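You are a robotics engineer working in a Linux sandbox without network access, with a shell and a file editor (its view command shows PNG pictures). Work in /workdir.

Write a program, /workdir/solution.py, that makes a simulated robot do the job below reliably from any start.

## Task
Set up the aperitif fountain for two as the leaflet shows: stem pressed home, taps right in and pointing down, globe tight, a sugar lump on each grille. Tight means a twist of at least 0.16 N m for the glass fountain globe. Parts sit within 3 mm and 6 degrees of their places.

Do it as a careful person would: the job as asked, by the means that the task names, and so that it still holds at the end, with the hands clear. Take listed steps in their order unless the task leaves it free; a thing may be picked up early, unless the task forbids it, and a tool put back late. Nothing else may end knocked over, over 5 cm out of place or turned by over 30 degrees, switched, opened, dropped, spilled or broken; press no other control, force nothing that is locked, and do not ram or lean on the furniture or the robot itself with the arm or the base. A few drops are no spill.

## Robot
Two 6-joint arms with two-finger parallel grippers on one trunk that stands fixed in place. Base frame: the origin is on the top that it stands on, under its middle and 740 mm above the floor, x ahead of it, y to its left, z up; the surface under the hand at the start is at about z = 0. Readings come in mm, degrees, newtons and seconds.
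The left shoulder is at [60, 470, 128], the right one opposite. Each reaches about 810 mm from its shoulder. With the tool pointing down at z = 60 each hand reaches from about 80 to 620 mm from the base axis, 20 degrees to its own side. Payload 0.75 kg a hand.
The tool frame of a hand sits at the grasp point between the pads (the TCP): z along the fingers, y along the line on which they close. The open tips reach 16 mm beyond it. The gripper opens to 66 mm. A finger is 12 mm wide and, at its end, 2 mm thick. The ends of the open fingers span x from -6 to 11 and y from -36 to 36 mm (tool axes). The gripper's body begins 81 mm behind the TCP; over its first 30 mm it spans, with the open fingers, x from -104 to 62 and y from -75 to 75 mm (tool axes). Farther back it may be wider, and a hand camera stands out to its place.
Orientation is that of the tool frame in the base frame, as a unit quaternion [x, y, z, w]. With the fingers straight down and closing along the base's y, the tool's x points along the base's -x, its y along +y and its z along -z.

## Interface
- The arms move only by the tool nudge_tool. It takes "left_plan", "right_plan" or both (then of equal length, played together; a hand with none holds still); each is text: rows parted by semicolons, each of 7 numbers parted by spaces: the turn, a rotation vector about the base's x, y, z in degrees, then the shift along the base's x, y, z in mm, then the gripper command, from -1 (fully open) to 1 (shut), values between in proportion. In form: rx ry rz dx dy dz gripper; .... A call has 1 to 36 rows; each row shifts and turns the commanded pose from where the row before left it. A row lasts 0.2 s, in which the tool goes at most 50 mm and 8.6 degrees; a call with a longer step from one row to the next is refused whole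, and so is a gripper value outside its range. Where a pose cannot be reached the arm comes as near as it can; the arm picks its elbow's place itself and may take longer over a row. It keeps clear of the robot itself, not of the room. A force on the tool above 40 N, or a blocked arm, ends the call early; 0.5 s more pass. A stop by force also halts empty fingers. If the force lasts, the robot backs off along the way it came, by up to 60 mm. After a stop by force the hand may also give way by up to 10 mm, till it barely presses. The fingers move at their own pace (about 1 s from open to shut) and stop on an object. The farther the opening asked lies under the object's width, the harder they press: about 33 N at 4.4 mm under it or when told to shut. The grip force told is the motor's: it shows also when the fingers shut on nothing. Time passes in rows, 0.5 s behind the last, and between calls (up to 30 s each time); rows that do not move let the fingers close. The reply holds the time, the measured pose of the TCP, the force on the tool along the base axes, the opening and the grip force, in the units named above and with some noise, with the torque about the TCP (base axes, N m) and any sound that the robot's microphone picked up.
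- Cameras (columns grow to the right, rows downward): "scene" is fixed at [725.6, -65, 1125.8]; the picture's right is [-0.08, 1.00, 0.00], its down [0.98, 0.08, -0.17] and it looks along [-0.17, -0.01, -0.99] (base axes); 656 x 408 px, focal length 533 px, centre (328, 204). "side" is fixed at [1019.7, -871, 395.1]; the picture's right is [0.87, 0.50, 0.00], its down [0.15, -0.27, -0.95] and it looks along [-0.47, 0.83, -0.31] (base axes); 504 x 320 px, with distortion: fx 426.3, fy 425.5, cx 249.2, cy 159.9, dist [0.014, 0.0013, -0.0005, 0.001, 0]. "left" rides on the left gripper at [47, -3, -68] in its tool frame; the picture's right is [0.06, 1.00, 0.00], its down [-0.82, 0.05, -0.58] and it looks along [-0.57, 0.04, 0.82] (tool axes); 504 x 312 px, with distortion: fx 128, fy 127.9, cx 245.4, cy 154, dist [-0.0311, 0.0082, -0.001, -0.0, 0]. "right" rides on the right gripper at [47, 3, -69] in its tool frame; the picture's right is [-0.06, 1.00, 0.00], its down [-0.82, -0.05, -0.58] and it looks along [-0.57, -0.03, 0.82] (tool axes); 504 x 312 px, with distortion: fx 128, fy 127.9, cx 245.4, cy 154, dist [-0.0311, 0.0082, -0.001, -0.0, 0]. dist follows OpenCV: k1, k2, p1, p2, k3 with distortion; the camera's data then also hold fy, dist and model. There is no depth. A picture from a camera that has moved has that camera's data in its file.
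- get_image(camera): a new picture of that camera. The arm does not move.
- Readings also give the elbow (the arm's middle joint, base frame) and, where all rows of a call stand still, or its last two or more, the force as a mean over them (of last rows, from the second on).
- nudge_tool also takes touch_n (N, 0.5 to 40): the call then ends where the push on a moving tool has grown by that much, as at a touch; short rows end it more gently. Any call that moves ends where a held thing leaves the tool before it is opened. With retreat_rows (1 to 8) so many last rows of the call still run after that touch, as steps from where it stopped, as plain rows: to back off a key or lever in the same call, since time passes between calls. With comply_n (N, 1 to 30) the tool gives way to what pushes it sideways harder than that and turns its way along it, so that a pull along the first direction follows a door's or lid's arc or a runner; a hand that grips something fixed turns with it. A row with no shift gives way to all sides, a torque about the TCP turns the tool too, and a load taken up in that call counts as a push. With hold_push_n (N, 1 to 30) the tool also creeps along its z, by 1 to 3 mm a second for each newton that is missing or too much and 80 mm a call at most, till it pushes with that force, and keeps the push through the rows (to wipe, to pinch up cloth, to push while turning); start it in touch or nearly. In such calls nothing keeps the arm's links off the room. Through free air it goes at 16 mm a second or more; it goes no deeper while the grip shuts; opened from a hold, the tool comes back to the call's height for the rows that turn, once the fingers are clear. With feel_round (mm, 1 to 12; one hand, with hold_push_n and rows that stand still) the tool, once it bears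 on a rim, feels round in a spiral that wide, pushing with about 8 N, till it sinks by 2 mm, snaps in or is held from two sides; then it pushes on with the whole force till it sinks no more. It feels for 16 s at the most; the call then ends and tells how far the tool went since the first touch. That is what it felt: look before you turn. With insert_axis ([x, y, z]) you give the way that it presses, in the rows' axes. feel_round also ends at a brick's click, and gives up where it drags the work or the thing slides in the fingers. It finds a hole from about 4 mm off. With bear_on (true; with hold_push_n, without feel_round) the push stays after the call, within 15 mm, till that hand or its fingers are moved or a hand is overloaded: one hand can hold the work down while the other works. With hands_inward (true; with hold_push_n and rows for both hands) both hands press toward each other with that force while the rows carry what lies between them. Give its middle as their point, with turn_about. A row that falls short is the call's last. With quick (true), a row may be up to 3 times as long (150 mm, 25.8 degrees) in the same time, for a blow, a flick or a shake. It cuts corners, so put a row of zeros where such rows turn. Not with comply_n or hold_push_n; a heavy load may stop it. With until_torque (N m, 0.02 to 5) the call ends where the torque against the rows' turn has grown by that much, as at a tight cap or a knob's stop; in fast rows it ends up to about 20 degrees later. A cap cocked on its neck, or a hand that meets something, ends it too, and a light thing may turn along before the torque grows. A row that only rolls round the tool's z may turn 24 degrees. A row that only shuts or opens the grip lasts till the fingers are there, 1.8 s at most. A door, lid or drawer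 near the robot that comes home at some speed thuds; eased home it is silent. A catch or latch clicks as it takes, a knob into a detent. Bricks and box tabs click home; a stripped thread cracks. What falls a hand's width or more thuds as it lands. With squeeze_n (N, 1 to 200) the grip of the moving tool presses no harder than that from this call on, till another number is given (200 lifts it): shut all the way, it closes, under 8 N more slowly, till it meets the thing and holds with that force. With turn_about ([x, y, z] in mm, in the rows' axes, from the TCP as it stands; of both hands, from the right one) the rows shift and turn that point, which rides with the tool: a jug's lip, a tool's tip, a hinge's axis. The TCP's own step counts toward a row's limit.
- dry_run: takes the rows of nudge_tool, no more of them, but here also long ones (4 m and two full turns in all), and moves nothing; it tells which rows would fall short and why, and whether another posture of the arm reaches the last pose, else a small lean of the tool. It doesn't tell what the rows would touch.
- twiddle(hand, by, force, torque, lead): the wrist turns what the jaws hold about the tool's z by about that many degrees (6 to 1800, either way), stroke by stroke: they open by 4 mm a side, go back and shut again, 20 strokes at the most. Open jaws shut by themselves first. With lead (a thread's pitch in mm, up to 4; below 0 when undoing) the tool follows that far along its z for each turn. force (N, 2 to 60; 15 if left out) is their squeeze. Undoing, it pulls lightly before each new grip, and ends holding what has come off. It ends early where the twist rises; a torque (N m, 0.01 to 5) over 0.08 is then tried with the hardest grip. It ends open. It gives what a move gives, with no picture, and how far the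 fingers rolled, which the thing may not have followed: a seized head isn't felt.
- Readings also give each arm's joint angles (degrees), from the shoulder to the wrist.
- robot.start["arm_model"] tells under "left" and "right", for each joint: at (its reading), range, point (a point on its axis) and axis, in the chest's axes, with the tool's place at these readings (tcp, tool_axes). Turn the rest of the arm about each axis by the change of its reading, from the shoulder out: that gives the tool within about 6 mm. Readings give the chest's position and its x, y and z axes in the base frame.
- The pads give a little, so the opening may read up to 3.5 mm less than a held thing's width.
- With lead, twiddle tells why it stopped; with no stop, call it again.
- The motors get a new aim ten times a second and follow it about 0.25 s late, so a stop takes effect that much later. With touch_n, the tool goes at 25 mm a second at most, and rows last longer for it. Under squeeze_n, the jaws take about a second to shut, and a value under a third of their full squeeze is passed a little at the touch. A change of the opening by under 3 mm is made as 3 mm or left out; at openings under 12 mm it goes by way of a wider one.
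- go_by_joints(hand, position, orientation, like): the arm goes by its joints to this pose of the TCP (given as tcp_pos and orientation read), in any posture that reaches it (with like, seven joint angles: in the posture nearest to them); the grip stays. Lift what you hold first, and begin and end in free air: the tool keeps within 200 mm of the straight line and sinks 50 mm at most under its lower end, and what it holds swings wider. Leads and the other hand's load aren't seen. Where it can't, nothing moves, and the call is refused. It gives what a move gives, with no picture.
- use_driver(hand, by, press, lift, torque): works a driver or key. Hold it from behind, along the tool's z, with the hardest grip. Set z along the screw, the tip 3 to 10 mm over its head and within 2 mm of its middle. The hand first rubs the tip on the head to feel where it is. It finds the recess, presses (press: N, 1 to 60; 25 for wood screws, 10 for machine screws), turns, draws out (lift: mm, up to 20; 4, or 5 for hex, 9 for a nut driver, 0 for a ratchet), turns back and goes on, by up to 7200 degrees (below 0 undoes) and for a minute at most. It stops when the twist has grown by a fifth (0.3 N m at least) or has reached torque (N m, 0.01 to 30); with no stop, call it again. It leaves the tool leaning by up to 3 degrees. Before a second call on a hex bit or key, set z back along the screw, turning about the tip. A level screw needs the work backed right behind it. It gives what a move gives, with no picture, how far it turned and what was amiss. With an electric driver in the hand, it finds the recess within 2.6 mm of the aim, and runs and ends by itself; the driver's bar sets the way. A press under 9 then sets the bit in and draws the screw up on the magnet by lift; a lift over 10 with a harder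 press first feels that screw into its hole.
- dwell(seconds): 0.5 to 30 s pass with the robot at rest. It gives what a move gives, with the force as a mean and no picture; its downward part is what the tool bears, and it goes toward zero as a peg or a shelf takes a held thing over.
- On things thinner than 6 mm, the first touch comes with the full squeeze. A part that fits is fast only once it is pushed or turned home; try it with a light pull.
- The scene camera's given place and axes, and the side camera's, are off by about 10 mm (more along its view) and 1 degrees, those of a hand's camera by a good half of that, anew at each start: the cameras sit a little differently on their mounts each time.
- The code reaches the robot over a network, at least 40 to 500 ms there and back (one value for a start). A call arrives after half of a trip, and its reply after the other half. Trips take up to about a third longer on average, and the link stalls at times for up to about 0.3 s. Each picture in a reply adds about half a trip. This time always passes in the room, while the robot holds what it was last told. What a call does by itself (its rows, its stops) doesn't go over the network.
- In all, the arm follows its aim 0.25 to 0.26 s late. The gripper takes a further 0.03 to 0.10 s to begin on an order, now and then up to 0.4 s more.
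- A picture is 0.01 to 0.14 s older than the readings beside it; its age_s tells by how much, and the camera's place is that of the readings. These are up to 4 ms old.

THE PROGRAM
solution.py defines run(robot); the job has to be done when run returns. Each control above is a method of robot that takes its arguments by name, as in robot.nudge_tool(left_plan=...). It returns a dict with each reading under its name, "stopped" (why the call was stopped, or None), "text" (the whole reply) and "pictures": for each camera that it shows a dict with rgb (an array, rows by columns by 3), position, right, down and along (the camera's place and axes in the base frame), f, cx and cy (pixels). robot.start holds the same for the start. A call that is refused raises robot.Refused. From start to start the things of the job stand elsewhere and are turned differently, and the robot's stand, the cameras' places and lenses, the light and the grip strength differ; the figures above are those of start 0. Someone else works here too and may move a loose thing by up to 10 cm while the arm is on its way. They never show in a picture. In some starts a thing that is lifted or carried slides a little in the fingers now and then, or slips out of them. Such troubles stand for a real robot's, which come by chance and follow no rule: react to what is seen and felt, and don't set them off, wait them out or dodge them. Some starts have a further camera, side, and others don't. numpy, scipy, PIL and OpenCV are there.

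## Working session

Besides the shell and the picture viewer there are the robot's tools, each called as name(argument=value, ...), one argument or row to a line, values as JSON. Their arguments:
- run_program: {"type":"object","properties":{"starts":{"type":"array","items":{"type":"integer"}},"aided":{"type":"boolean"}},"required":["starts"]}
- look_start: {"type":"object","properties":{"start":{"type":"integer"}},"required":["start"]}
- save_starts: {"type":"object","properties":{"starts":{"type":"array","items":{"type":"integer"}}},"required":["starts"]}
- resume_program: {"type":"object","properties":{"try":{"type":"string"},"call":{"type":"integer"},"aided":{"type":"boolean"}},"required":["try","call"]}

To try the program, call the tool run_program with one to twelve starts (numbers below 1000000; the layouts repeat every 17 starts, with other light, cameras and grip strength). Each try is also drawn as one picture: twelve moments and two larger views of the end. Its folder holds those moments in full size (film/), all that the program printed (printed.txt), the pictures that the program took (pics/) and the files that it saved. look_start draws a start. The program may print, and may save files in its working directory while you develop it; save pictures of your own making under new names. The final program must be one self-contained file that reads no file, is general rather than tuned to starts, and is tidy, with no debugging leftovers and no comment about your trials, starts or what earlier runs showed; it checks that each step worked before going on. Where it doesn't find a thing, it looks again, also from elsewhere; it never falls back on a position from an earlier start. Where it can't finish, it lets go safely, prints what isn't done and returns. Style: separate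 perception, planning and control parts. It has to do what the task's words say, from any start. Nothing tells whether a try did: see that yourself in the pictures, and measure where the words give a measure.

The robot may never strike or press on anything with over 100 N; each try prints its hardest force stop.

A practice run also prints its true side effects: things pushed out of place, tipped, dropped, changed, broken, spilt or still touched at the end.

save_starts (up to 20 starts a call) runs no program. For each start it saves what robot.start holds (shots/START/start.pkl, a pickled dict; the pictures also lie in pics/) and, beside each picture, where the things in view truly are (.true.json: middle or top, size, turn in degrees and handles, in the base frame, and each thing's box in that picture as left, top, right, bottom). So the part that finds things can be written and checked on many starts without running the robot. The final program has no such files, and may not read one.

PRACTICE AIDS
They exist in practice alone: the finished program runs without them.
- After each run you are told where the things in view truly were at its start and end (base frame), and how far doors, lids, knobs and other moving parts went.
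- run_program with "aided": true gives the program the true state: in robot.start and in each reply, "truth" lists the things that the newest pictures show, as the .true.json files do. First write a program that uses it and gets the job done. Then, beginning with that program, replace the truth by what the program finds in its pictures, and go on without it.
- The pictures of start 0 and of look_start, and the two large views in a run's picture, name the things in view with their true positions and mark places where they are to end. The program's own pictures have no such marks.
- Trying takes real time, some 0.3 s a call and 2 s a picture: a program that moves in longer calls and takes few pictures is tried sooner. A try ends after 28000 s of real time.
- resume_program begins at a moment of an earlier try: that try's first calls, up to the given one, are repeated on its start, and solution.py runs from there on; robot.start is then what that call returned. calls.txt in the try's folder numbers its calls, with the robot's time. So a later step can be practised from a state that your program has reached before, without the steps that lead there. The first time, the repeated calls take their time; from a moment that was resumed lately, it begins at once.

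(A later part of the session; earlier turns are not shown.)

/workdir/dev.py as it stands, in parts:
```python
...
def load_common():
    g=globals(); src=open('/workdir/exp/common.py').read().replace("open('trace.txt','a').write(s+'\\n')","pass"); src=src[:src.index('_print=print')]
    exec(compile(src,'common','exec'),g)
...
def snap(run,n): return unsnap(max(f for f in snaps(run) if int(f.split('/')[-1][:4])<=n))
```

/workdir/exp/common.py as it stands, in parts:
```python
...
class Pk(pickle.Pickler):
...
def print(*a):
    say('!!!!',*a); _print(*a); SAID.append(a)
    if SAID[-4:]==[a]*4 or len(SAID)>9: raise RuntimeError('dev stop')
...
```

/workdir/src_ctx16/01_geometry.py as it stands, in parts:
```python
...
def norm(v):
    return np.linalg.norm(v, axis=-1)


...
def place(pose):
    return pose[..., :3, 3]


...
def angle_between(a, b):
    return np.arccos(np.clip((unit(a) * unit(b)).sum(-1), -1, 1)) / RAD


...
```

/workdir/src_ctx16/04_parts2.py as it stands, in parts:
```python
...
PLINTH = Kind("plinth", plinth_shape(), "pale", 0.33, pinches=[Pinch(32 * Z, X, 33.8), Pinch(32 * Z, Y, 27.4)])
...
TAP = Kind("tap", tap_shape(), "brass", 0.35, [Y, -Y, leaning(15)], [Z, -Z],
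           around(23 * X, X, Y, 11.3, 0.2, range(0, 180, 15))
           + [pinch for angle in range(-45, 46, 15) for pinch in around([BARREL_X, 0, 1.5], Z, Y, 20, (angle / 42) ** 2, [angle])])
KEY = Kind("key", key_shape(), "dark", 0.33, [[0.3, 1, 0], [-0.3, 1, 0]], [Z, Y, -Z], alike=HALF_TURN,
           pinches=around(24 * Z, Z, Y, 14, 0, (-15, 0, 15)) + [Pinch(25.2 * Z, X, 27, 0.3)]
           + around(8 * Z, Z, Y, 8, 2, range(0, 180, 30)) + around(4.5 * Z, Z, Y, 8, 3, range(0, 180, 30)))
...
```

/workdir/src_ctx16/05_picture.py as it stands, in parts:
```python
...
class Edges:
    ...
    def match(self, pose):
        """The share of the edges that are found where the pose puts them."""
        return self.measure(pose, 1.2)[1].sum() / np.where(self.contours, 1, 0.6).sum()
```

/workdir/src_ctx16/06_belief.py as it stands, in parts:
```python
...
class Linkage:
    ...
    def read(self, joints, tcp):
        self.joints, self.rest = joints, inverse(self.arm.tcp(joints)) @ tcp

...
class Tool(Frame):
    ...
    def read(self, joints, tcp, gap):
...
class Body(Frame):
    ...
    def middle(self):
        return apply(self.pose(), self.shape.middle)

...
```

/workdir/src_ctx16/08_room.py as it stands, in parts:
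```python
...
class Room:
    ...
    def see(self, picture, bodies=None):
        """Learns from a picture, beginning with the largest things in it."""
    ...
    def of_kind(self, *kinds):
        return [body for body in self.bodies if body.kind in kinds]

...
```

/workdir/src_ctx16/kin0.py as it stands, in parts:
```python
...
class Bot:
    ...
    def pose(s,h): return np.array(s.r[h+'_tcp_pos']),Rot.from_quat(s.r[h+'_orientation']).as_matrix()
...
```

```bash
cd /workdir && for s in 114 116 120 122 123; do echo == $s; grep -E "^CONFIRM.*(tap|key)|^REVIEW" runs/038_start$s/trace.txt | sed 's/  */ /g; s/\.0\([],]\)/\1/g' | sed -E 's/^REVIEW.*(tap.*tap.*)/R \1/' | cut -c1-190; done
```

```text
== 114
CONFIRM 436 tap True [0.6 0.3 0.7 0.3 2. 0.6] [397, -35, 159] 155.00 2 plinth [435, -53, 19] 153.00
CONFIRM 483 tap True [-1.5 0. -0.1 -1.2 -1. -1.5] [473, -72, 159] -26.00 2 plinth [435, -54, 19] 152.00
CONFIRM 555 key False [ 0.9 -0.2 0.7 -4. -0.1 1.6] [499, -85, 176] 154.00 2 plinth [435, -54, 19] 152.00
CONFIRM 581 key True [ 0.4 -0.1 0.6 -0.4 -0.6 -0.9] [498, -86, 176] 150.00 2 plinth [435, -54, 19] 152.00
CONFIRM 629 key True [ 0.1 0.2 1.1 -0.1 -0.5 2.1] [371, -24, 176] -25.00 2 plinth [435, -54, 19] 152.00
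CONFIRM 642 key True [-0.5 0. 0.7 0.3 -0.2 1.7] [371, -24, 176] -25.00 2 plinth [435, -54, 19] 152.00
CONFIRM 652 key True [ 0.2 -1.2 0.4 -0.6 -0. 1. ] [498, -86, 176] 150.00 2 plinth [435, -54, 19] 152.00
R tap[ 0.8 0. 0.4 -0.2 2. 1.6] tap[ 0.9 0.4 -0.1 0.8 1.4 -1.2] key[ 0.2 -1.2 0.4 -0.6 -0. 1. ] key[-0.3 -0.1 0.8 -0.1 -0.1 1.4]
CONFIRM 957 key True [-0.3 -0. 0.6 -0.2 0.1 1.6] [371, -24, 176] -25.00 2 plinth [435, -54, 19] 152.00
CONFIRM 967 key False [ 0.4 -1.2 0.7 -1.5 -0.5 -5.5] [498, -87, 176] 150.00 2 plinth [435, -54, 19] 152.00
R tap[0.7 0.1 0.5 0.2 2.1 1.5] tap[ 0.7 0.7 -0. 0.5 1.5 -1.4] key[ 0.4 -1.2 0.7 -1.5 -0.5 -5.5] key[-0.5 -0. 0.6 -0.6 0.2 1.9] globe[-0.1 -0.1 0.6 0.4 0.1 -1.1]
CONFIRM 974 key False [ 0.5 -0.8 0.6 -0.3 -0.5 -6.1] [498, -87, 176] 150.00 2 plinth [435, -54, 19] 152.00
CONFIRM 1001 key True [ 0.3 -1. 0.7 -0.4 0.2 4.2] [498, -86, 176] 156.00 2 plinth [435, -54, 19] 152.00
CONFIRM 1016 key True [ 0.2 -0. 0.6 0.1 -0.5 1.5] [371, -24, 176] -25.00 2 plinth [435, -54, 19] 152.00
CONFIRM 1026 key True [ 0.4 -1.2 0.5 -0.4 0.2 4.5] [498, -86, 176] 156.00 2 plinth [435, -54, 19] 152.00
R tap[0.7 0.1 0.5 0.2 2.1 1.5] tap[ 0.7 0.4 0.5 0.2 1.9 -0.7] key[ 0.4 -1.2 0.5 -0.4 0.2 4.5] key[ 0.4 0. 0.7 -0.2 -0.2 1.6] globe[-0.1 0. 0.6 0.1 0.1 0.2]
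== 116
CONFIRM 401 tap True [-0.3 0.1 0.6 -0.3 2.2 0.2] [494, -18, 159] -106.00 2 plinth [506, 22, 19] -105.00
CONFIRM 464 tap True [ 0.2 0.2 -0.4 -0.2 1.3 -1.2] [518, 63, 159] 73.00 2 plinth [506, 22, 19] -105.00
CONFIRM 528 key False [ 0.5 -0.9 0.6 -0. 0.2 23. ] [484, -45, 176] -87.00 2 plinth [506, 22, 19] -105.00
CONFIRM 555 key False [ 0.2 -0.1 -0.2 0.3 -0.1 -5.9] [484, -45, 176] -111.00 2 plinth [506, 22, 19] -105.00
CONFIRM 562 key True [ 0.4 0. 0.2 0.9 -0.2 -3. ] [484, -45, 176] -111.00 2 plinth [506, 22, 19] -105.00
CONFIRM 617 key True [-0.1 0.2 0.6 1.7 0. 0.6] [528, 89, 176] -107.00 2 plinth [506, 22, 19] -105.00
CONFIRM 630 key True [-0.3 -1.4 0.9 -0.2 0.6 1.6] [484, -45, 176] -111.00 2 plinth [506, 22, 19] -105.00
CONFIRM 639 key True [-0. -0.5 0.2 -0.4 -0.5 0.2] [528, 89, 176] -107.00 2 plinth [506, 22, 19] -105.00
R tap[ 0.8 0.3 0.6 0.2 2. -1.9] tap[ 0.4 -0.1 0.1 -0.4 1.7 -1.8] key[-0. -0.5 0.2 -0.4 -0.5 0.2] key[-0.6 -1.4 0.8 -0.3 0.9 1.5]
CONFIRM 1009 key True [-0.6 -1.3 0.6 -0.5 1.7 3.3] [481, -44, 176] -112.00 2 plinth [504, 23, 19] -105.00
CONFIRM 1020 key True [-0. -0. 0.2 -0.6 0.5 1.5] [526, 90, 176] -107.00 2 plinth [504, 23, 19] -105.00
R tap[ 0.3 0.3 0.5 0.3 1.9 -1.8] tap[ 0.3 0. 0. 0.2 1.5 -1.9] key[-0. -0. 0.2 -0.6 0.5 1.5] key[-0.7 -1.1 0.8 0.1 1.8 2. ] globe[ 0. 0.2 0.6 0.1 -0.2 5.9]
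== 120
CONFIRM 437 tap True [-0.3 0.1 -0.2 -0.3 1.5 0.6] [414, -43, 159] 154.00 2 plinth [452, -61, 19] 152.00
CONFIRM 487 tap True [ 0.2 0.6 0.8 0.8 1.8 -0. ] [489, -80, 159] -26.00 2 plinth [451, -61, 19] 152.00
CONFIRM 544 key True [ 0.3 0.3 -0.1 -0.9 0.1 1.8] [515, -93, 176] 153.00 2 plinth [451, -61, 19] 152.00
CONFIRM 601 key True [-0.5 0.1 0.9 -0.6 0.1 -3.2] [388, -32, 176] -29.00 2 plinth [451, -61, 19] 152.00
CONFIRM 615 key True [-0.7 0.9 1. 0.6 0.4 -3.5] [388, -32, 176] -29.00 2 plinth [451, -61, 19] 152.00
CONFIRM 625 key False [ 0.3 -0.9 0.4 -1. 0.6 7.3] [515, -93, 176] 153.00 2 plinth [451, -61, 19] 152.00
R tap[ 0.7 0.2 0.6 -0.7 2.2 1.1] tap[ 0.5 -0. 0.8 0.2 1.6 -1.2] key[ 0.3 -0.9 0.4 -1. 0.6 7.3] key[-0.5 1. 0.8 0.5 0.5 -3.5]
CONFIRM 652 key True [ 0.5 -0.6 0.4 -1.2 -0.1 -3. ] [515, -94, 176] 147.00 2 plinth [451, -61, 19] 152.00
CONFIRM 665 key True [-0.3 0.4 0.3 -0.3 -0.3 -4.7] [388, -32, 176] -29.00 2 plinth [451, -61, 19] 152.00
CONFIRM 675 key True [ 0.5 -1.2 0.7 -1.8 -0.1 -2.2] [515, -94, 176] 147.00 2 plinth [451, -61, 19] 152.00
R tap[ 0.8 0.1 0.6 -0.4 2.3 1.1] tap[ 0.6 -0. 0.9 0.2 2. -1.4] key[ 0.5 -1.2 0.7 -1.8 -0.1 -2.2] key[-0.4 0.4 0.3 -0.4 -0.2 -4.6]
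CONFIRM 950 key True [-0.3 0.6 0.6 -0.4 -0.7 -3.3] [388, -32, 176] -29.00 2 plinth [451, -61, 19] 152.00
CONFIRM 960 key True [ 0.1 -0.7 0.7 -1.9 0.5 -1.2] [514, -94, 176] 147.00 2 plinth [451, -61, 19] 152.00
R tap[ 0.9 0.1 0.5 -0.3 2.2 1.1] tap[ 0.3 0.2 0.7 0.3 1.9 -1.2] key[-0. -1. 0.6 -2.1 0.9 -1.4] key[-0. 0.8 0.5 0.2 -1. -3.5] globe[ 0.2 0.1 0.3 -0.1 0.2 -2.3]
== 122
CONFIRM 554 tap True [-0.2 0.3 0.2 0. 1.1 0.7] [394, 42, 159] 143.00 2 plinth [428, 17, 19] -39.00
CONFIRM 602 tap True [ 0.4 -0.1 -0.1 0.9 0.9 0.6] [461, -9, 159] -37.00 2 plinth [428, 17, 19] -39.00
CONFIRM 661 key True [ 0.4 -0. 1. 0.1 0.5 0.5] [372, 61, 176] -37.00 2 plinth [428, 17, 19] -39.00
CONFIRM 744 key True [ 0.3 -0.5 1. -1.3 -1.3 -1.2] [485, -25, 176] 142.00 2 plinth [428, 17, 19] -39.00
CONFIRM 759 key True [ 0.7 0.1 0.2 1.2 -0.2 0.9] [372, 61, 176] -37.00 2 plinth [428, 17, 19] -39.00
CONFIRM 766 key True [ 0.1 -0.4 1.2 -0.8 -1. -1.9] [485, -25, 176] 142.00 2 plinth [428, 17, 19] -39.00
R tap[ 0.8 -0.2 0.2 0.1 2.2 1.6] tap[ 0.4 0.4 0.2 -0. 1.7 -0.4] key[ 0.1 -0.4 1.2 -0.8 -1. -1.9] key[ 0.7 -0. 0.7 1.1 -0.3 0.8]
CONFIRM 1057 key True [ 0.2 0.3 -0.1 0.3 0.7 0.2] [377, 64, 176] -39.00 2 plinth [431, 18, 19] -41.00
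CONFIRM 1067 key True [ 0.1 -0.4 0.6 -1.7 -0.4 -1.8] [487, -26, 176] 140.00 2 plinth [431, 18, 19] -41.00
R tap[ 0.6 -0.2 0.2 0.4 2. 1.8] tap[ 0.4 0.5 0.2 -0.2 1.6 -0.6] key[ 0.1 -0.4 0.6 -1.7 -0.4 -1.8] key[ 0.2 0.2 -0.3 0.4 0.8 0.2] globe[ 0.2 -0.2 0.6 0.1 0.1 -0.3]
== 123
CONFIRM 403 tap True [-0.9 -0.3 0.3 0.9 1.3 0.5] [445, -16, 159] -131.00 2 plinth [473, 16, 19] 49.00
CONFIRM 447 tap True [-0.1 -0.2 0.6 -0.1 1.5 -0.2] [500, 47, 159] 49.00 2 plinth [473, 16, 19] 49.00
CONFIRM 595 key True [ 0.1 0.7 0.5 1. -0.2 0.5] [428, -40, 176] 51.00 2 plinth [473, 16, 19] 49.00
CONFIRM 641 key True [ 0.9 -0.4 0.3 0.7 0.4 -1.6] [519, 69, 176] 49.00 2 plinth [473, 16, 19] 49.00
CONFIRM 653 key True [ 0. 0.1 0.9 0.2 -0.2 -1.1] [519, 69, 176] 49.00 2 plinth [473, 16, 19] 49.00
CONFIRM 663 key True [-0.2 0.4 0.3 0.5 0.4 0.7] [428, -40, 176] 51.00 2 plinth [473, 16, 19] 49.00
R tap[ 0.7 -0.7 -0.2 -0.4 1.6 0.4] tap[ 0.6 -0.3 0.7 0.1 2.2 1.6] key[-0.2 0.4 0.3 0.5 0.4 0.7] key[ 0.1 0.5 1.3 0.3 -0.2 -0.9]
CONFIRM 964 key True [ 0.7 -0.2 0.1 1.2 -0. -1.2] [520, 70, 176] 49.00 2 plinth [473, 16, 19] 48.00
CONFIRM 974 key True [ 0.7 0.6 0.2 -0.3 0.1 0.4] [429, -39, 176] 51.00 2 plinth [473, 16, 19] 48.00
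R tap[ 0. -0.9 -0.4 -0.3 1.2 0.7] tap[ 0.4 -0.2 0.8 0.1 2.3 1.6] key[ 0.7 0.6 0.2 -0.3 0.1 0.4] key[ 0.8 0.1 -0.5 1.6 -0.4 -1.3] globe[-0.2 -0.1 0.6 0.1 -0.1 -5. ]
```

View /workdir/runs/038_start116/film.png

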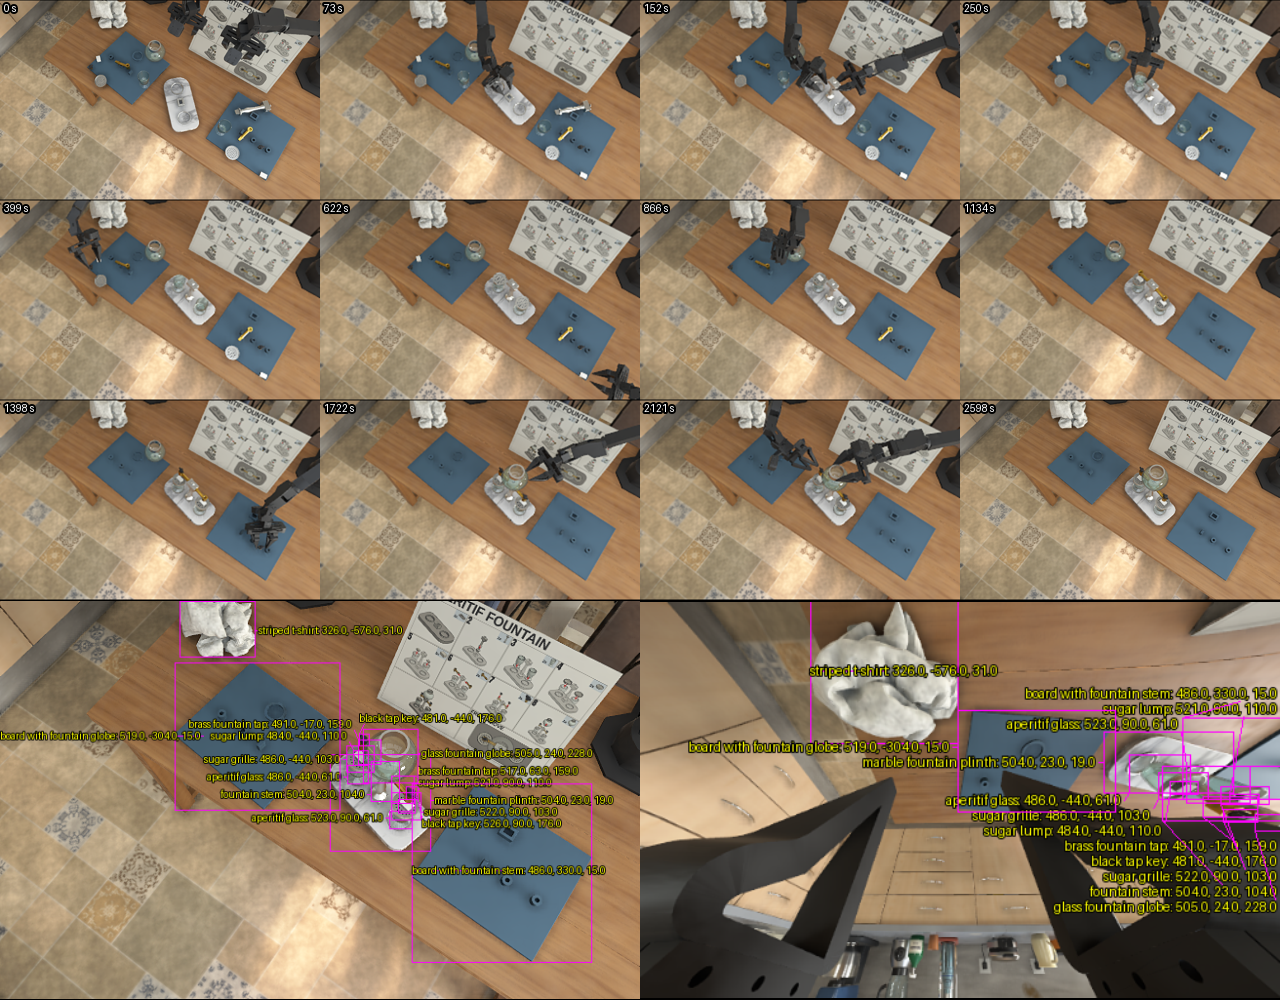

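```bash
cd /workdir; ls runs/038_start116/film | tail -4
```

```text
08_1398s.png
09_1722s.png
10_2121s.png
11_2598s.png
```

```bash
cd /workdir && cat src/07_search.py | sed -n 1,104p; cat zz.py
```

```text
def lying_poses(kind, step, ups=None):
    """Ways in which a thing can lie with its middle over the origin, on the plane z = 0."""
    poses = []
    for up in ups or kind.ups:
        upright = inverse(frame(np.zeros(3), up, X if abs(unit(up)[0]) < 0.7 else Z)) @ shift(-kind.shape.middle)
        upright = shift(-Z * apply(upright, kind.shape.hull)[:, 2].min()) @ upright
        same = angle_between(kind.alike[:, :3, :3] @ up, up) < 1
        poses.extend(turn(Z, np.arange(0, 360 / same.sum(), step if same.sum() < 5 else 360)) @ upright)
    return poses


def fitness(edges, pixels, spread):
    """How well edges at those pixels agree with the picture's edges and with what stands out in it."""
    picture, rim = edges.picture, edges.contours
    inner, outer = (sample(picture.standout, pixels[..., rim, :] + s * edges.normals[rim]) for s in (-1.5, 2))
    return edges.layer.respond(pixels, edges.normals, spread).mean(-1) + (inner - outer).sum(-1) / max(rim.sum(), 1)


# How far a fit may stray from its first pose.
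FREE, FIRM, SPUN, STILL = np.array([[6, 6, 5, 14, 14, 14], [6, 6, 1, 0.6, 0.6, 14], [0.8, 0.8, 0.5, 0.7, 0.7, 8], [0.2] * 6])


def polish(kind, pose, views, spread=FREE):
    """Fits a pose to the edges in several views: pairs of a picture and what may hide things in it.

    Gives the pose, the share of edges that match, and a score to compare fits by.
    """
    middle, first = shift(kind.shape.middle), pose
    prior = np.diag(spread ** -2)
    for reach, width in ((6, 3), (4, 2), (3, 1.2), (2, 0.8)):
        seen = [Edges(picture, kind.shape, pose, blockers) for picture, blockers in views]
        seen = [edges.search(reach) for edges in seen if edges.count > 5]
        for _ in range(2):
            information, pull, steps = prior, -prior @ difference(pose @ middle, first @ middle), twists(pose @ middle)
            for more, further in (edges.information(pose, width) for edges in seen):
                information, pull = information + steps.T @ more @ steps, pull + steps.T @ further
            pose = nudged(pose @ middle, np.linalg.solve(information, pull)) @ inverse(middle)
    if not seen:
        return pose, 0, 0
    shares = unit([min(edges.count, 80) for edges in seen]) ** 2
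    match = shares @ [edges.match(pose) for edges in seen]
    score = shares @ [fitness(edges, edges.picture.project(apply(pose, edges.local)), 0) for edges in seen]
    return pose, match, match + score / 2


def best_fit(kind, poses, shifts, views, count=8, spread=FREE):
    """The best fit of a thing that is near one of some poses, shifted by one of some shifts."""
    guesses = []
    for pose in poses:
        scores = np.zeros(len(shifts))
        for picture, blockers in views:
            edges = Edges(picture, kind.shape, pose, blockers, spacing=3)
            if edges.count > 5:
                scores += fitness(edges, picture.project(apply(pose, edges.local) + shifts[:, None]), 1)
        guesses.append((scores.max(), shift(shifts[scores.argmax()]) @ pose))
    chosen = []
    for _, pose in sorted(guesses, key=lambda guess: -guess[0]):
        if len(chosen) < count and all(distance(pose @ kind.alike, other)[1].min() > 20 for other in chosen):
            chosen.append(pose)
    return max((polish(kind, pose, views, spread) for pose in chosen), key=lambda fit: fit[2])


def fit_lying(kind, spot, views, reach, tumbled=False, step=0):
    """The best fit of a thing near a spot: lying firmly on it, unless a leaning or raised pose is clearly better.

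    It may lean over a step of some height, by which the ground falls away near the spot.
    """
    def fit(ups, heights, count, spread):
        poses = shift(spot) @ lying_poses(kind, 8 if kind.shape.radius > 60 else 15, ups)
        shifts = np.arange(-reach, reach + 1, 3)
        return best_fit(kind, poses, np.array(list(itertools.product(shifts, shifts, heights))), views, count, spread)

    firm, free = fit(kind.rests, [0], 4, FIRM), fit(kind.ups, np.arange(9, -1 - 0.7 * step, -4.5), 8, FREE)
    best = firm if firm[2] > free[2] - 0.04 else free
    if tumbled and best[1] < kind.least_match + 0.15:
        anyhow = fit(kind.leanings, [0, 6], 12, FREE)
        best = best if best[2] > anyhow[2] - 0.06 else anyhow
    return best


def tinge(kind, pose, views):
    """How much of a thing's own colour there is just inside its contour."""
    hues = []
    for picture, blockers in views:
        edges = Edges(picture, kind.shape, pose, blockers)
        hues.extend(sample(picture.hues[kind.colour], edges.pixels - 2 * edges.normals)[edges.contours] if edges.count else [])
    return np.mean(hues or 0)


def slid(pose, toward, pinch, roll):
    """A pose moved toward another as far as the pads allow, whose pose is pinch: by sliding, turning, and rolling."""
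    slip = difference(inverse(pinch) @ toward @ inverse(pose) @ pinch, np.eye(4))
    rolling = np.concatenate([np.zeros(3), (inverse(pinch) @ pose)[:3, :3] @ roll])
    return pinch @ nudged(np.eye(4), slip * [1, 0, 1, 0, 1, 0] + rolling * (rolling @ slip)) @ inverse(pinch) @ pose


def fit_held(part, pinch, roll, views):
    """The best fit of a thing that may have slid, turned and rolled between the pads, whose pose is pinch."""
    steps, rolls = np.arange(-10, 10.1, 1.25), np.arange(-16, 17, 8) if roll.any() else [0]
    rolled = turn_about(place(pinch), part.pose()[:3, :3] @ roll, rolls) @ part.pose()
    poses = (turn_about(place(pinch), pinch[:3, 1], np.arange(-66, 67, 6))[:, None] @ rolled).reshape(-1, 4, 4)
    return best_fit(part.kind, poses, np.array(list(itertools.product(steps, [0], steps))) @ pinch[:3, :3].T, views, 4)
# python3 zz.py KIND half run:n ... : zoom on the body of that kind nearest to the view axis, after the look
exec(open('/workdir/dev.py').read()); load_common()
tiles=[]; kind=BY_WORD.get(sys.argv[1],PLINTH); H=float(sys.argv[2])
for a in sys.argv[3:]:
    run,n=a.split(':'); run=run if '_' in run else run.replace('.','_start'); room,P,T=snap(run,int(n)); room.see(P); P.pose=room.cameras[P.camera].pose()
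    g=next((x for x in room.of_kind(kind) if x.parent in room.tools.values()),None) or min(room.of_kind(kind),key=lambda b:norm(b.middle()-place(P.pose))*(1+angle_between(b.middle()-place(P.pose),P.pose[:3,2])/60))
    uv=P.project(g.middle()); half=P.focal[0]*H/norm(g.middle()-place(P.pose))
    marks=[(Edges(P,b.shape,b.pose(),room.blockers(P.camera,b)).pixels,(0,0,255) if b is g else (0,200,0)) for b in room.bodies if b.known and b.kind is not LEAFLET]
    marks+=[(Edges(P,sh,po).pixels,(255,255,0)) for t in room.tools.values() for sh,po in t.fingers()]
    if os.environ.get('ONE'): tiles.append(zoom(P,uv,half,int(os.environ['ONE']),marks,label='%s %s %s'%(a,P.camera,g.match and round(g.match,2)))); continue
    if os.environ.get('GREEN'):
        Q=copy.copy(P); Q.rgb=np.clip(P.greenery.image*1.6+50,0,255); tiles+=[zoom(P,uv,half,340,label='%s %s %s'%(a,P.camera,g.match and round(g.match,2))),zoom(Q,uv,half,340,marks[:0]+[m for m in marks if m[1][2]==255 and m[1][0]==0])]; continue
    tiles+=[zoom(P,uv,half,340,label='%s %s %s'%(a,P.camera,g.match and round(g.match,2))),zoom(P,uv,half,340,marks)]
sheet(tiles,min(len(tiles),1400//tiles[0].shape[0]))
```

```bash
cd /workdir && ONE=420 python3 zz.py key 24 038.120:625 038.120:675 038.120:960 038.116:630 038.116:1009 038.114:967 2>&1 | tail -3
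```

```text
(no output)
```

View /workdir/v/a.jpg

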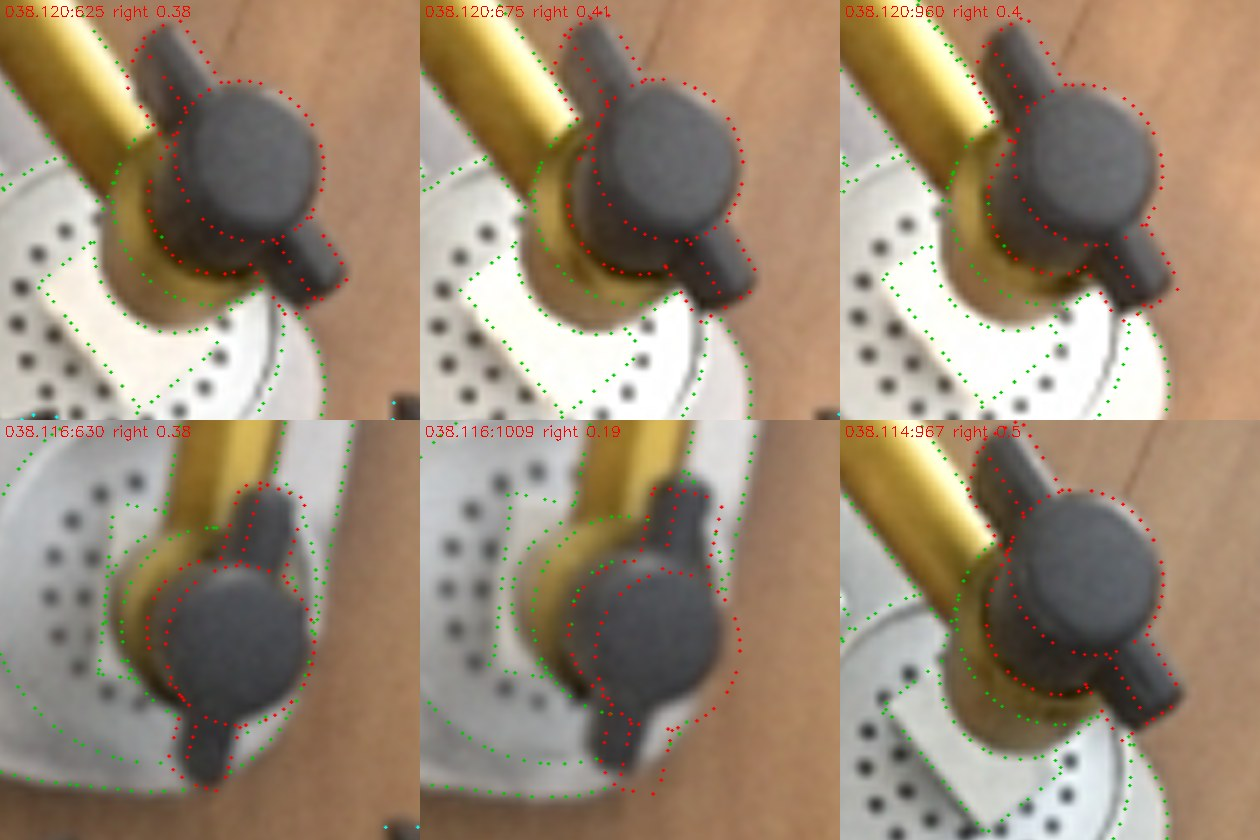

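```bash
cd /workdir && export OMP_NUM_THREADS=1 && cat > k5.py <<'E'
exec(open('/workdir/dev.py').read()); load_common()
import re
D=[]
for run in sorted(glob.glob('runs/03[78]_start*')):
    for l in open(run+'/trace.txt'):
        m=re.match(r'CONFIRM (\d+) key',l)
        if m and 'plinth' in l and '[' in l:
            n=int(m[1]); room,P,T=snap(run[5:],n); room.see(P); P.pose=room.cameras[P.camera].pose()
            key=min([k for k in room.of_kind(KEY) if k.parent is not None and getattr(k.parent,'kind',None) is TAP],key=lambda b:angle_between(b.middle()-place(P.pose),P.pose[:3,2])*3+norm(b.middle()-place(P.pose)),default=None)
            tk=[t for t in T if t['name'].endswith('key')]; tp=[t for t in T if t['name'].endswith('plinth')]
            if not(key and tk and tp): continue
            t=min(tk,key=lambda t:norm(t['centre']-key.middle()-(np.array(tp[0]['centre'])-room.of_kind(PLINTH)[0].middle())))
            P.rgb=P.rgb.astype(np.uint8)
            D.append((run[5:].replace('_start','.')+':%d'%n,room,P,room.bodies.index(key),t['yaw']-tp[0]['yaw']))
import zlib
f=io.BytesIO(); Pk(f).dump(D); open('v/keys.z','wb').write(zlib.compress(f.getvalue(),1)); print(len(D))
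E
time python3 k5.py; cat src/05_picture.py
```

```text
144
# ======================================================================================
# Perception
# ======================================================================================

SIDES = ("left", "right")
OTHER = dict(zip(SIDES, SIDES[::-1]))


def read_tcp(reply, side):
    pose = shift(reply[side + "_tcp_pos"])
    pose[:3, :3] = Rotation.from_quat(reply[side + "_orientation"]).as_matrix()
    return pose


def camera_pose(data):
    return frame(data["position"], data["along"], data["right"])


def sample(image, pixels):
    """An image's values at pixels of any shape."""
    flat = pixels.reshape(-1, 2).astype(np.float32)
    grid = np.resize(flat, (len(flat) // 512 + 1, 512, 2))
    values = cv2.remap(image, grid, None, cv2.INTER_LINEAR, borderMode=cv2.BORDER_REPLICATE)
    return values.reshape(-1, *image.shape[2:])[:len(flat)].reshape(pixels.shape[:-1] + image.shape[2:])


def blurred(image, size):
    return cv2.GaussianBlur(image.astype(np.float32), (0, 0), size)


def ramp(values, zero, one):
    return np.clip((values - zero) / (one - zero), 0, 1)


def disc(radius):
    return cv2.getStructuringElement(cv2.MORPH_ELLIPSE, (2 * int(radius) + 1,) * 2)


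class Layer:
    """An image of three channels in which edges are sought."""

    ORIENTATIONS = 8

    def __init__(self, image):
        self.image, self._responses = image, {}

    def edges_across(self, pixels, normals, shades, reach, count=4):
        """The strongest edges across each pixel: their offsets along its normal, and their strengths.

        Where shade is 1 only edges count that get darker along the normal, where -1 brighter.
        """
        steps = np.arange(-reach - 1, reach + 1.01, 0.5)
        sideways = np.stack([-normals[:, 1], normals[:, 0]], 1)
        line = pixels[:, None] + steps[:, None] * normals[:, None]
        before, middle, after = (sample(self.image, line + s * sideways[:, None]) for s in (-1, 0, 1))
        profile = (before + middle + after) / 3
        change = profile[:, 2:] - profile[:, :-2]
        slope = np.where(change.sum(2) * shades[:, None] > 0, 0, norm(change))
        askew = norm(after - before)[:, 1:-1] / 2
        left, peak, right = slope[:, :-2], slope[:, 1:-1], slope[:, 2:]
        strength = np.where((peak >= left) & (peak > right), peak - 1.2 * askew[:, 1:-1], 0)
        offsets = steps[2:-2] + 0.25 * (right - left) / np.maximum(2 * peak - left - right, 1e-3)
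        best = np.argsort(-strength, 1)[:, :count]
        return np.take_along_axis(offsets, best, 1), np.maximum(np.take_along_axis(strength, best, 1), 0)

    def response(self, spread):
        """For each orientation and pixel, how sure it is that such an edge lies within spread of it."""
        if spread not in self._responses:
            if spread == 0:
                dx, dy = (cv2.Sobel(self.image, cv2.CV_32F, *order, scale=0.125) for order in ((1, 0), (0, 1)))
                xx, xy, yy = (cv2.transform(product, np.ones((1, 3))) for product in (dx * dx, 2 * dx * dy, dy * dy))
                spokes = turn(Z, np.arange(self.ORIENTATIONS) * 180 / self.ORIENTATIONS)[:, :2, 0].astype(np.float32)
                slopes = np.sqrt(np.abs([xx * c * c + xy * c * s + yy * s * s for c, s in spokes]))
                clear = np.maximum(slopes - 1.5 * np.roll(slopes, self.ORIENTATIONS // 2, 0) - 1.5, 0)
                maps = clear / (clear + 6)
            else:
                maps = np.stack([blurred(cv2.dilate(m, disc(spread)), 0.6 * spread) for m in self.response(0)])
            maps[:, [0, -1]] = maps[:, :, [0, -1]] = maps.mean()
            self._responses[spread] = maps
        return self._responses[spread]

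    def respond(self, pixels, normals, spread):
        """The response at pixels to edges with those normals."""
        bins = np.round(heading(normals) / 180 * self.ORIENTATIONS).astype(int) % self.ORIENTATIONS
        u, v = (np.clip(pixels[..., i] + 0.5, 0, self.image.shape[1 - i] - 1).astype(int) for i in (0, 1))
        return self.response(spread)[bins, v, u]


class Picture:
    """One picture with its lens and its colours."""

    def __init__(self, camera, data):
        self.camera = camera
        self.rgb = np.asarray(data["rgb"], np.float32)
        self.size = np.array(self.rgb.shape[1::-1])
        self.focal = np.array([data["f"], data.get("fy", data["f"])])
        self.centre = np.array([data["cx"], data["cy"]]) - 0.5
        self.lens = np.asarray(data.get("dist", np.zeros(5)), float)
        self.pose = camera_pose(data)
        self.matches = {}   # for each thing that was sought in it, the share of its edges that were found

    def shows(self, body):
        return self.matches.get(body, 0) > body.kind.least_match

    def pixels(self, points):
        """Where points given in the camera's axes appear; far outside for those behind it."""
        depth = np.maximum(points[..., 2], 1e-3)
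        x, y = np.clip(points[..., 0] / depth, -4, 4), np.clip(points[..., 1] / depth, -4, 4)
        k1, k2, p1, p2, _ = self.lens
        r2 = x * x + y * y
        bent = 1 + r2 * (k1 + k2 * r2)
        u = x * bent + 2 * p1 * x * y + p2 * (r2 + 2 * x * x)
        v = y * bent + 2 * p2 * x * y + p1 * (r2 + 2 * y * y)
        return np.stack([u, v], -1) * self.focal + self.centre

    def project(self, points):
        return self.pixels(apply(inverse(self.pose), points))

    def rays(self, pixels):
        """The directions, in outer axes, in which pixels look."""
        pixels = np.asarray(pixels, float)
        flat = (pixels - self.centre) / self.focal
        ones = np.ones(flat.shape[:-1] + (1,))
        for _ in range(6):
            flat = flat + 0.9 * (pixels - self.pixels(np.concatenate([flat, ones], -1))) / self.focal
        return unit(np.concatenate([flat, ones], -1)) @ self.pose[:3, :3].T

    def on_plane(self, pixels, z):
        rays = self.rays(pixels)
        return place(self.pose) + rays * ((z - self.pose[2, 3]) / np.minimum(rays[..., 2:], -1e-3))

    def inside(self, pixels, margin=3):
        return np.all((pixels > margin) & (pixels < self.size - 1 - margin), -1)

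    def tints(self):
        """Each pixel as a mix of the wood and the board near it: warmth (wood 1, board -1), greenness, brightness."""
        rgb = blurred(self.rgb, 0.7) + 1
        small = rgb[::4, ::4]
        redness = (small[..., 0] - small[..., 2]) / small.sum(2)
        grounds = []
        for chosen, usual in ((redness > 0.13, (170, 125, 83)), (redness < -0.09, (72, 102, 126))):
            colour = np.median(np.vstack([small[chosen & (small.max(2) > 70)], [usual] * 15]), 0)
            alike = (angle_between(small, colour) < 4.5) & (np.abs(np.log(norm(small) / norm(colour))) < 0.6)
            weights = cv2.erode(alike.astype(np.uint8), disc(1))[..., None]
            local = (blurred(small * weights, 6) + 0.02 * colour) / (blurred(weights, 6)[..., None] + 0.02)
            grounds.append(cv2.resize(local.astype(np.float32), self.size))
        wood, blue = grounds
        normal = unit(np.cross(blue, wood))
        warm, cold, green = ((rgb * axis).sum(2) for axis in (np.cross(normal, blue), np.cross(wood, normal), normal))
        total = np.maximum(warm + cold, 1)
        maps = (warm - cold) / total, green / np.maximum(rgb.sum(2), 220), total / norm(np.cross(blue, wood))
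        return [m.astype(np.float32) for m in maps]

    def standout(self):
        """How surely each pixel shows something other than table or board, from 0 to 1."""
        warmth, green, _ = self.tints
        return blurred(np.maximum(ramp(np.abs(warmth), 0.8, 0.4), ramp(green, 0.006, 0.018)), 1)

    def hues(self):
        """How surely each pixel has each of the colours of the things, from 0 to 1."""
        warmth, green, brightness = self.tints
        pale = cv2.morphologyEx(ramp(np.abs(warmth), 0.8, 0.5) * ramp(brightness, 0.5, 0.7), cv2.MORPH_OPEN, np.ones((3, 3)))
        brass, tinted = ramp(green, 0.015, 0.03), ramp(green, 0.003, 0.008)
        dark = ramp(brightness, 0.8, 0.6) * ramp(np.abs(warmth), 0.9, 0.7)
        return {"blue": ramp(warmth, -0.3, -0.7), "pale": pale * ramp(green, 0.014, 0.006),
                "brass": np.maximum(brass, 0.6 * np.maximum(pale, tinted)), "green": np.maximum(tinted, 0.7 * pale),
                "dark": np.maximum(dark, 0.8 * brass)}

    def covered(self, things, margin):
        """Which pixels some shapes at their poses cover."""
        mask = np.zeros(self.rgb.shape[:2], np.uint8)
        for shape, pose in things:
            for corners in shape.corners:
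                points = apply(inverse(self.pose) @ pose, corners)
                if points[:, 2].min() > 5:
                    cv2.fillConvexPoly(mask, cv2.convexHull(self.pixels(points).round().astype(np.int32)), 1)
        return cv2.dilate(mask, disc(margin)) > 0

    def colours(self):
        return Layer(blurred(self.rgb, 0.6))

    def greenery(self):
        """The faint green of glass, which shows its outline before any background."""
        return Layer(cv2.merge([3900 * blurred(np.clip(self.tints[1], -0.02, 0.05), 1)] * 3))


class Edges:
    """The edges that a body should show in a picture, and those found near them."""

    FAINT = 6.0     # the contrast of an edge that is half trusted

    def __init__(self, picture, shape, pose, blockers=(), spacing=2.0):
        eye = place(picture.pose)
        self.picture = picture
        self.layer, self.noise = (picture.greenery, 0.75) if shape.glassy else (picture.colours, 0.45)
        local, tangents, outward = shape.outline(apply(inverse(pose), eye))
        points, tangents, outward = apply(pose, local), tangents @ pose[:3, :3].T, outward @ pose[:3, :3].T
        tangents *= np.where((np.cross(points - eye, tangents) * outward).sum(1) < 0, -1, 1)[:, None]
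        pixels = picture.project(points)
        runs = (picture.project(points + 0.1 * tangents) - pixels) / 0.1
        lengths = norm(runs) * shape.step
        keep = picture.inside(pixels) & (np.cumsum(np.minimum(lengths / spacing, 1)) % 1 < lengths / spacing)
        if shape.glassy:    # its tint tells only before the table, and from above the foot's edge is lost in what is under it
            keep &= angle_between(points - eye, -Z) < 76
            keep &= (local[:, 2] > 10) | (angle_between(eye - place(pose), pose[:3, 2]) > 25)
        for other, at in blockers:
            middle = apply(at, other.middle) - eye
            rays = points - eye
            nearest = rays * np.clip(rays @ middle / (rays * rays).sum(1), 0, 1)[:, None]
            test = keep & (norm(nearest - middle) < other.radius)
            keep[test] = ~other.hides(apply(inverse(at), eye), apply(inverse(at), points[test]), slack=0.1)
        self.local, self.pixels, self.contours = local[keep], pixels[keep], outward[keep].any(1)
        self.normals = unit(runs[keep] @ [[0, 1], [-1, 0]])
        self.shades = shape.shade * self.contours
        self.count = keep.sum()

    def search(self, reach):
        self.offsets, self.strengths = self.layer.edges_across(self.pixels, self.normals, self.shades, reach)
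        return self

    def across(self, points):
        return ((self.picture.project(points) - self.pixels) * self.normals).sum(-1)

    def rows(self, pose):
        """How far each edge moves across itself, in pixels, with the body's motion."""
        points = apply(pose, self.local)
        probes = self.across(points + 0.05 * np.eye(4, 3)[:, None])
        pull = (probes[:3] - probes[3]).T / 0.05
        return np.hstack([pull, np.cross(points, pull)])

    def measure(self, pose, width):
        """Residuals in pixels, their weights, and their change with the body's motion."""
        misses = self.offsets - self.across(apply(pose, self.local))[:, None]
        trust = self.strengths ** 2 / (self.strengths ** 2 + self.FAINT ** 2)
        merit = trust * np.sqrt(self.strengths) * np.exp(-0.5 * (misses / width) ** 2)
        rows, best = np.arange(self.count), merit.argmax(1)
        residuals = misses[rows, best]
        weights = trust[rows, best] / (1 + (residuals / width) ** 2) ** 2 * np.where(self.contours, 1, 0.6)
        return residuals, weights, self.rows(pose)

    def information(self, pose, width, most=40, swelling=0.3):
        """What the edges tell about the body's motion, as information matrix and pull.

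        Edges next to each other share their errors, so no more than some of them count; and the
        whole contour may look swollen or shrunk by blur.
        """
        residuals, weights, rows = self.measure(pose, width)
        weights = weights * min(1, most / max(weights.sum(), 1e-6)) / self.noise ** 2
        rows = np.column_stack([rows, self.contours])
        information, pull = rows.T @ (rows * weights[:, None]), rows.T @ (weights * residuals)
        share = information[:-1, -1] / (information[-1, -1] + swelling ** -2)
        return information[:-1, :-1] - np.outer(share, information[-1, :-1]), pull[:-1] - share * pull[-1]

    def match(self, pose):
        """The share of the edges that are found where the pose puts them."""
        return self.measure(pose, 1.2)[1].sum() / np.where(self.contours, 1, 0.6).sum()
real	0m40.345s
user	0m38.072s
sys	0m2.047s
```

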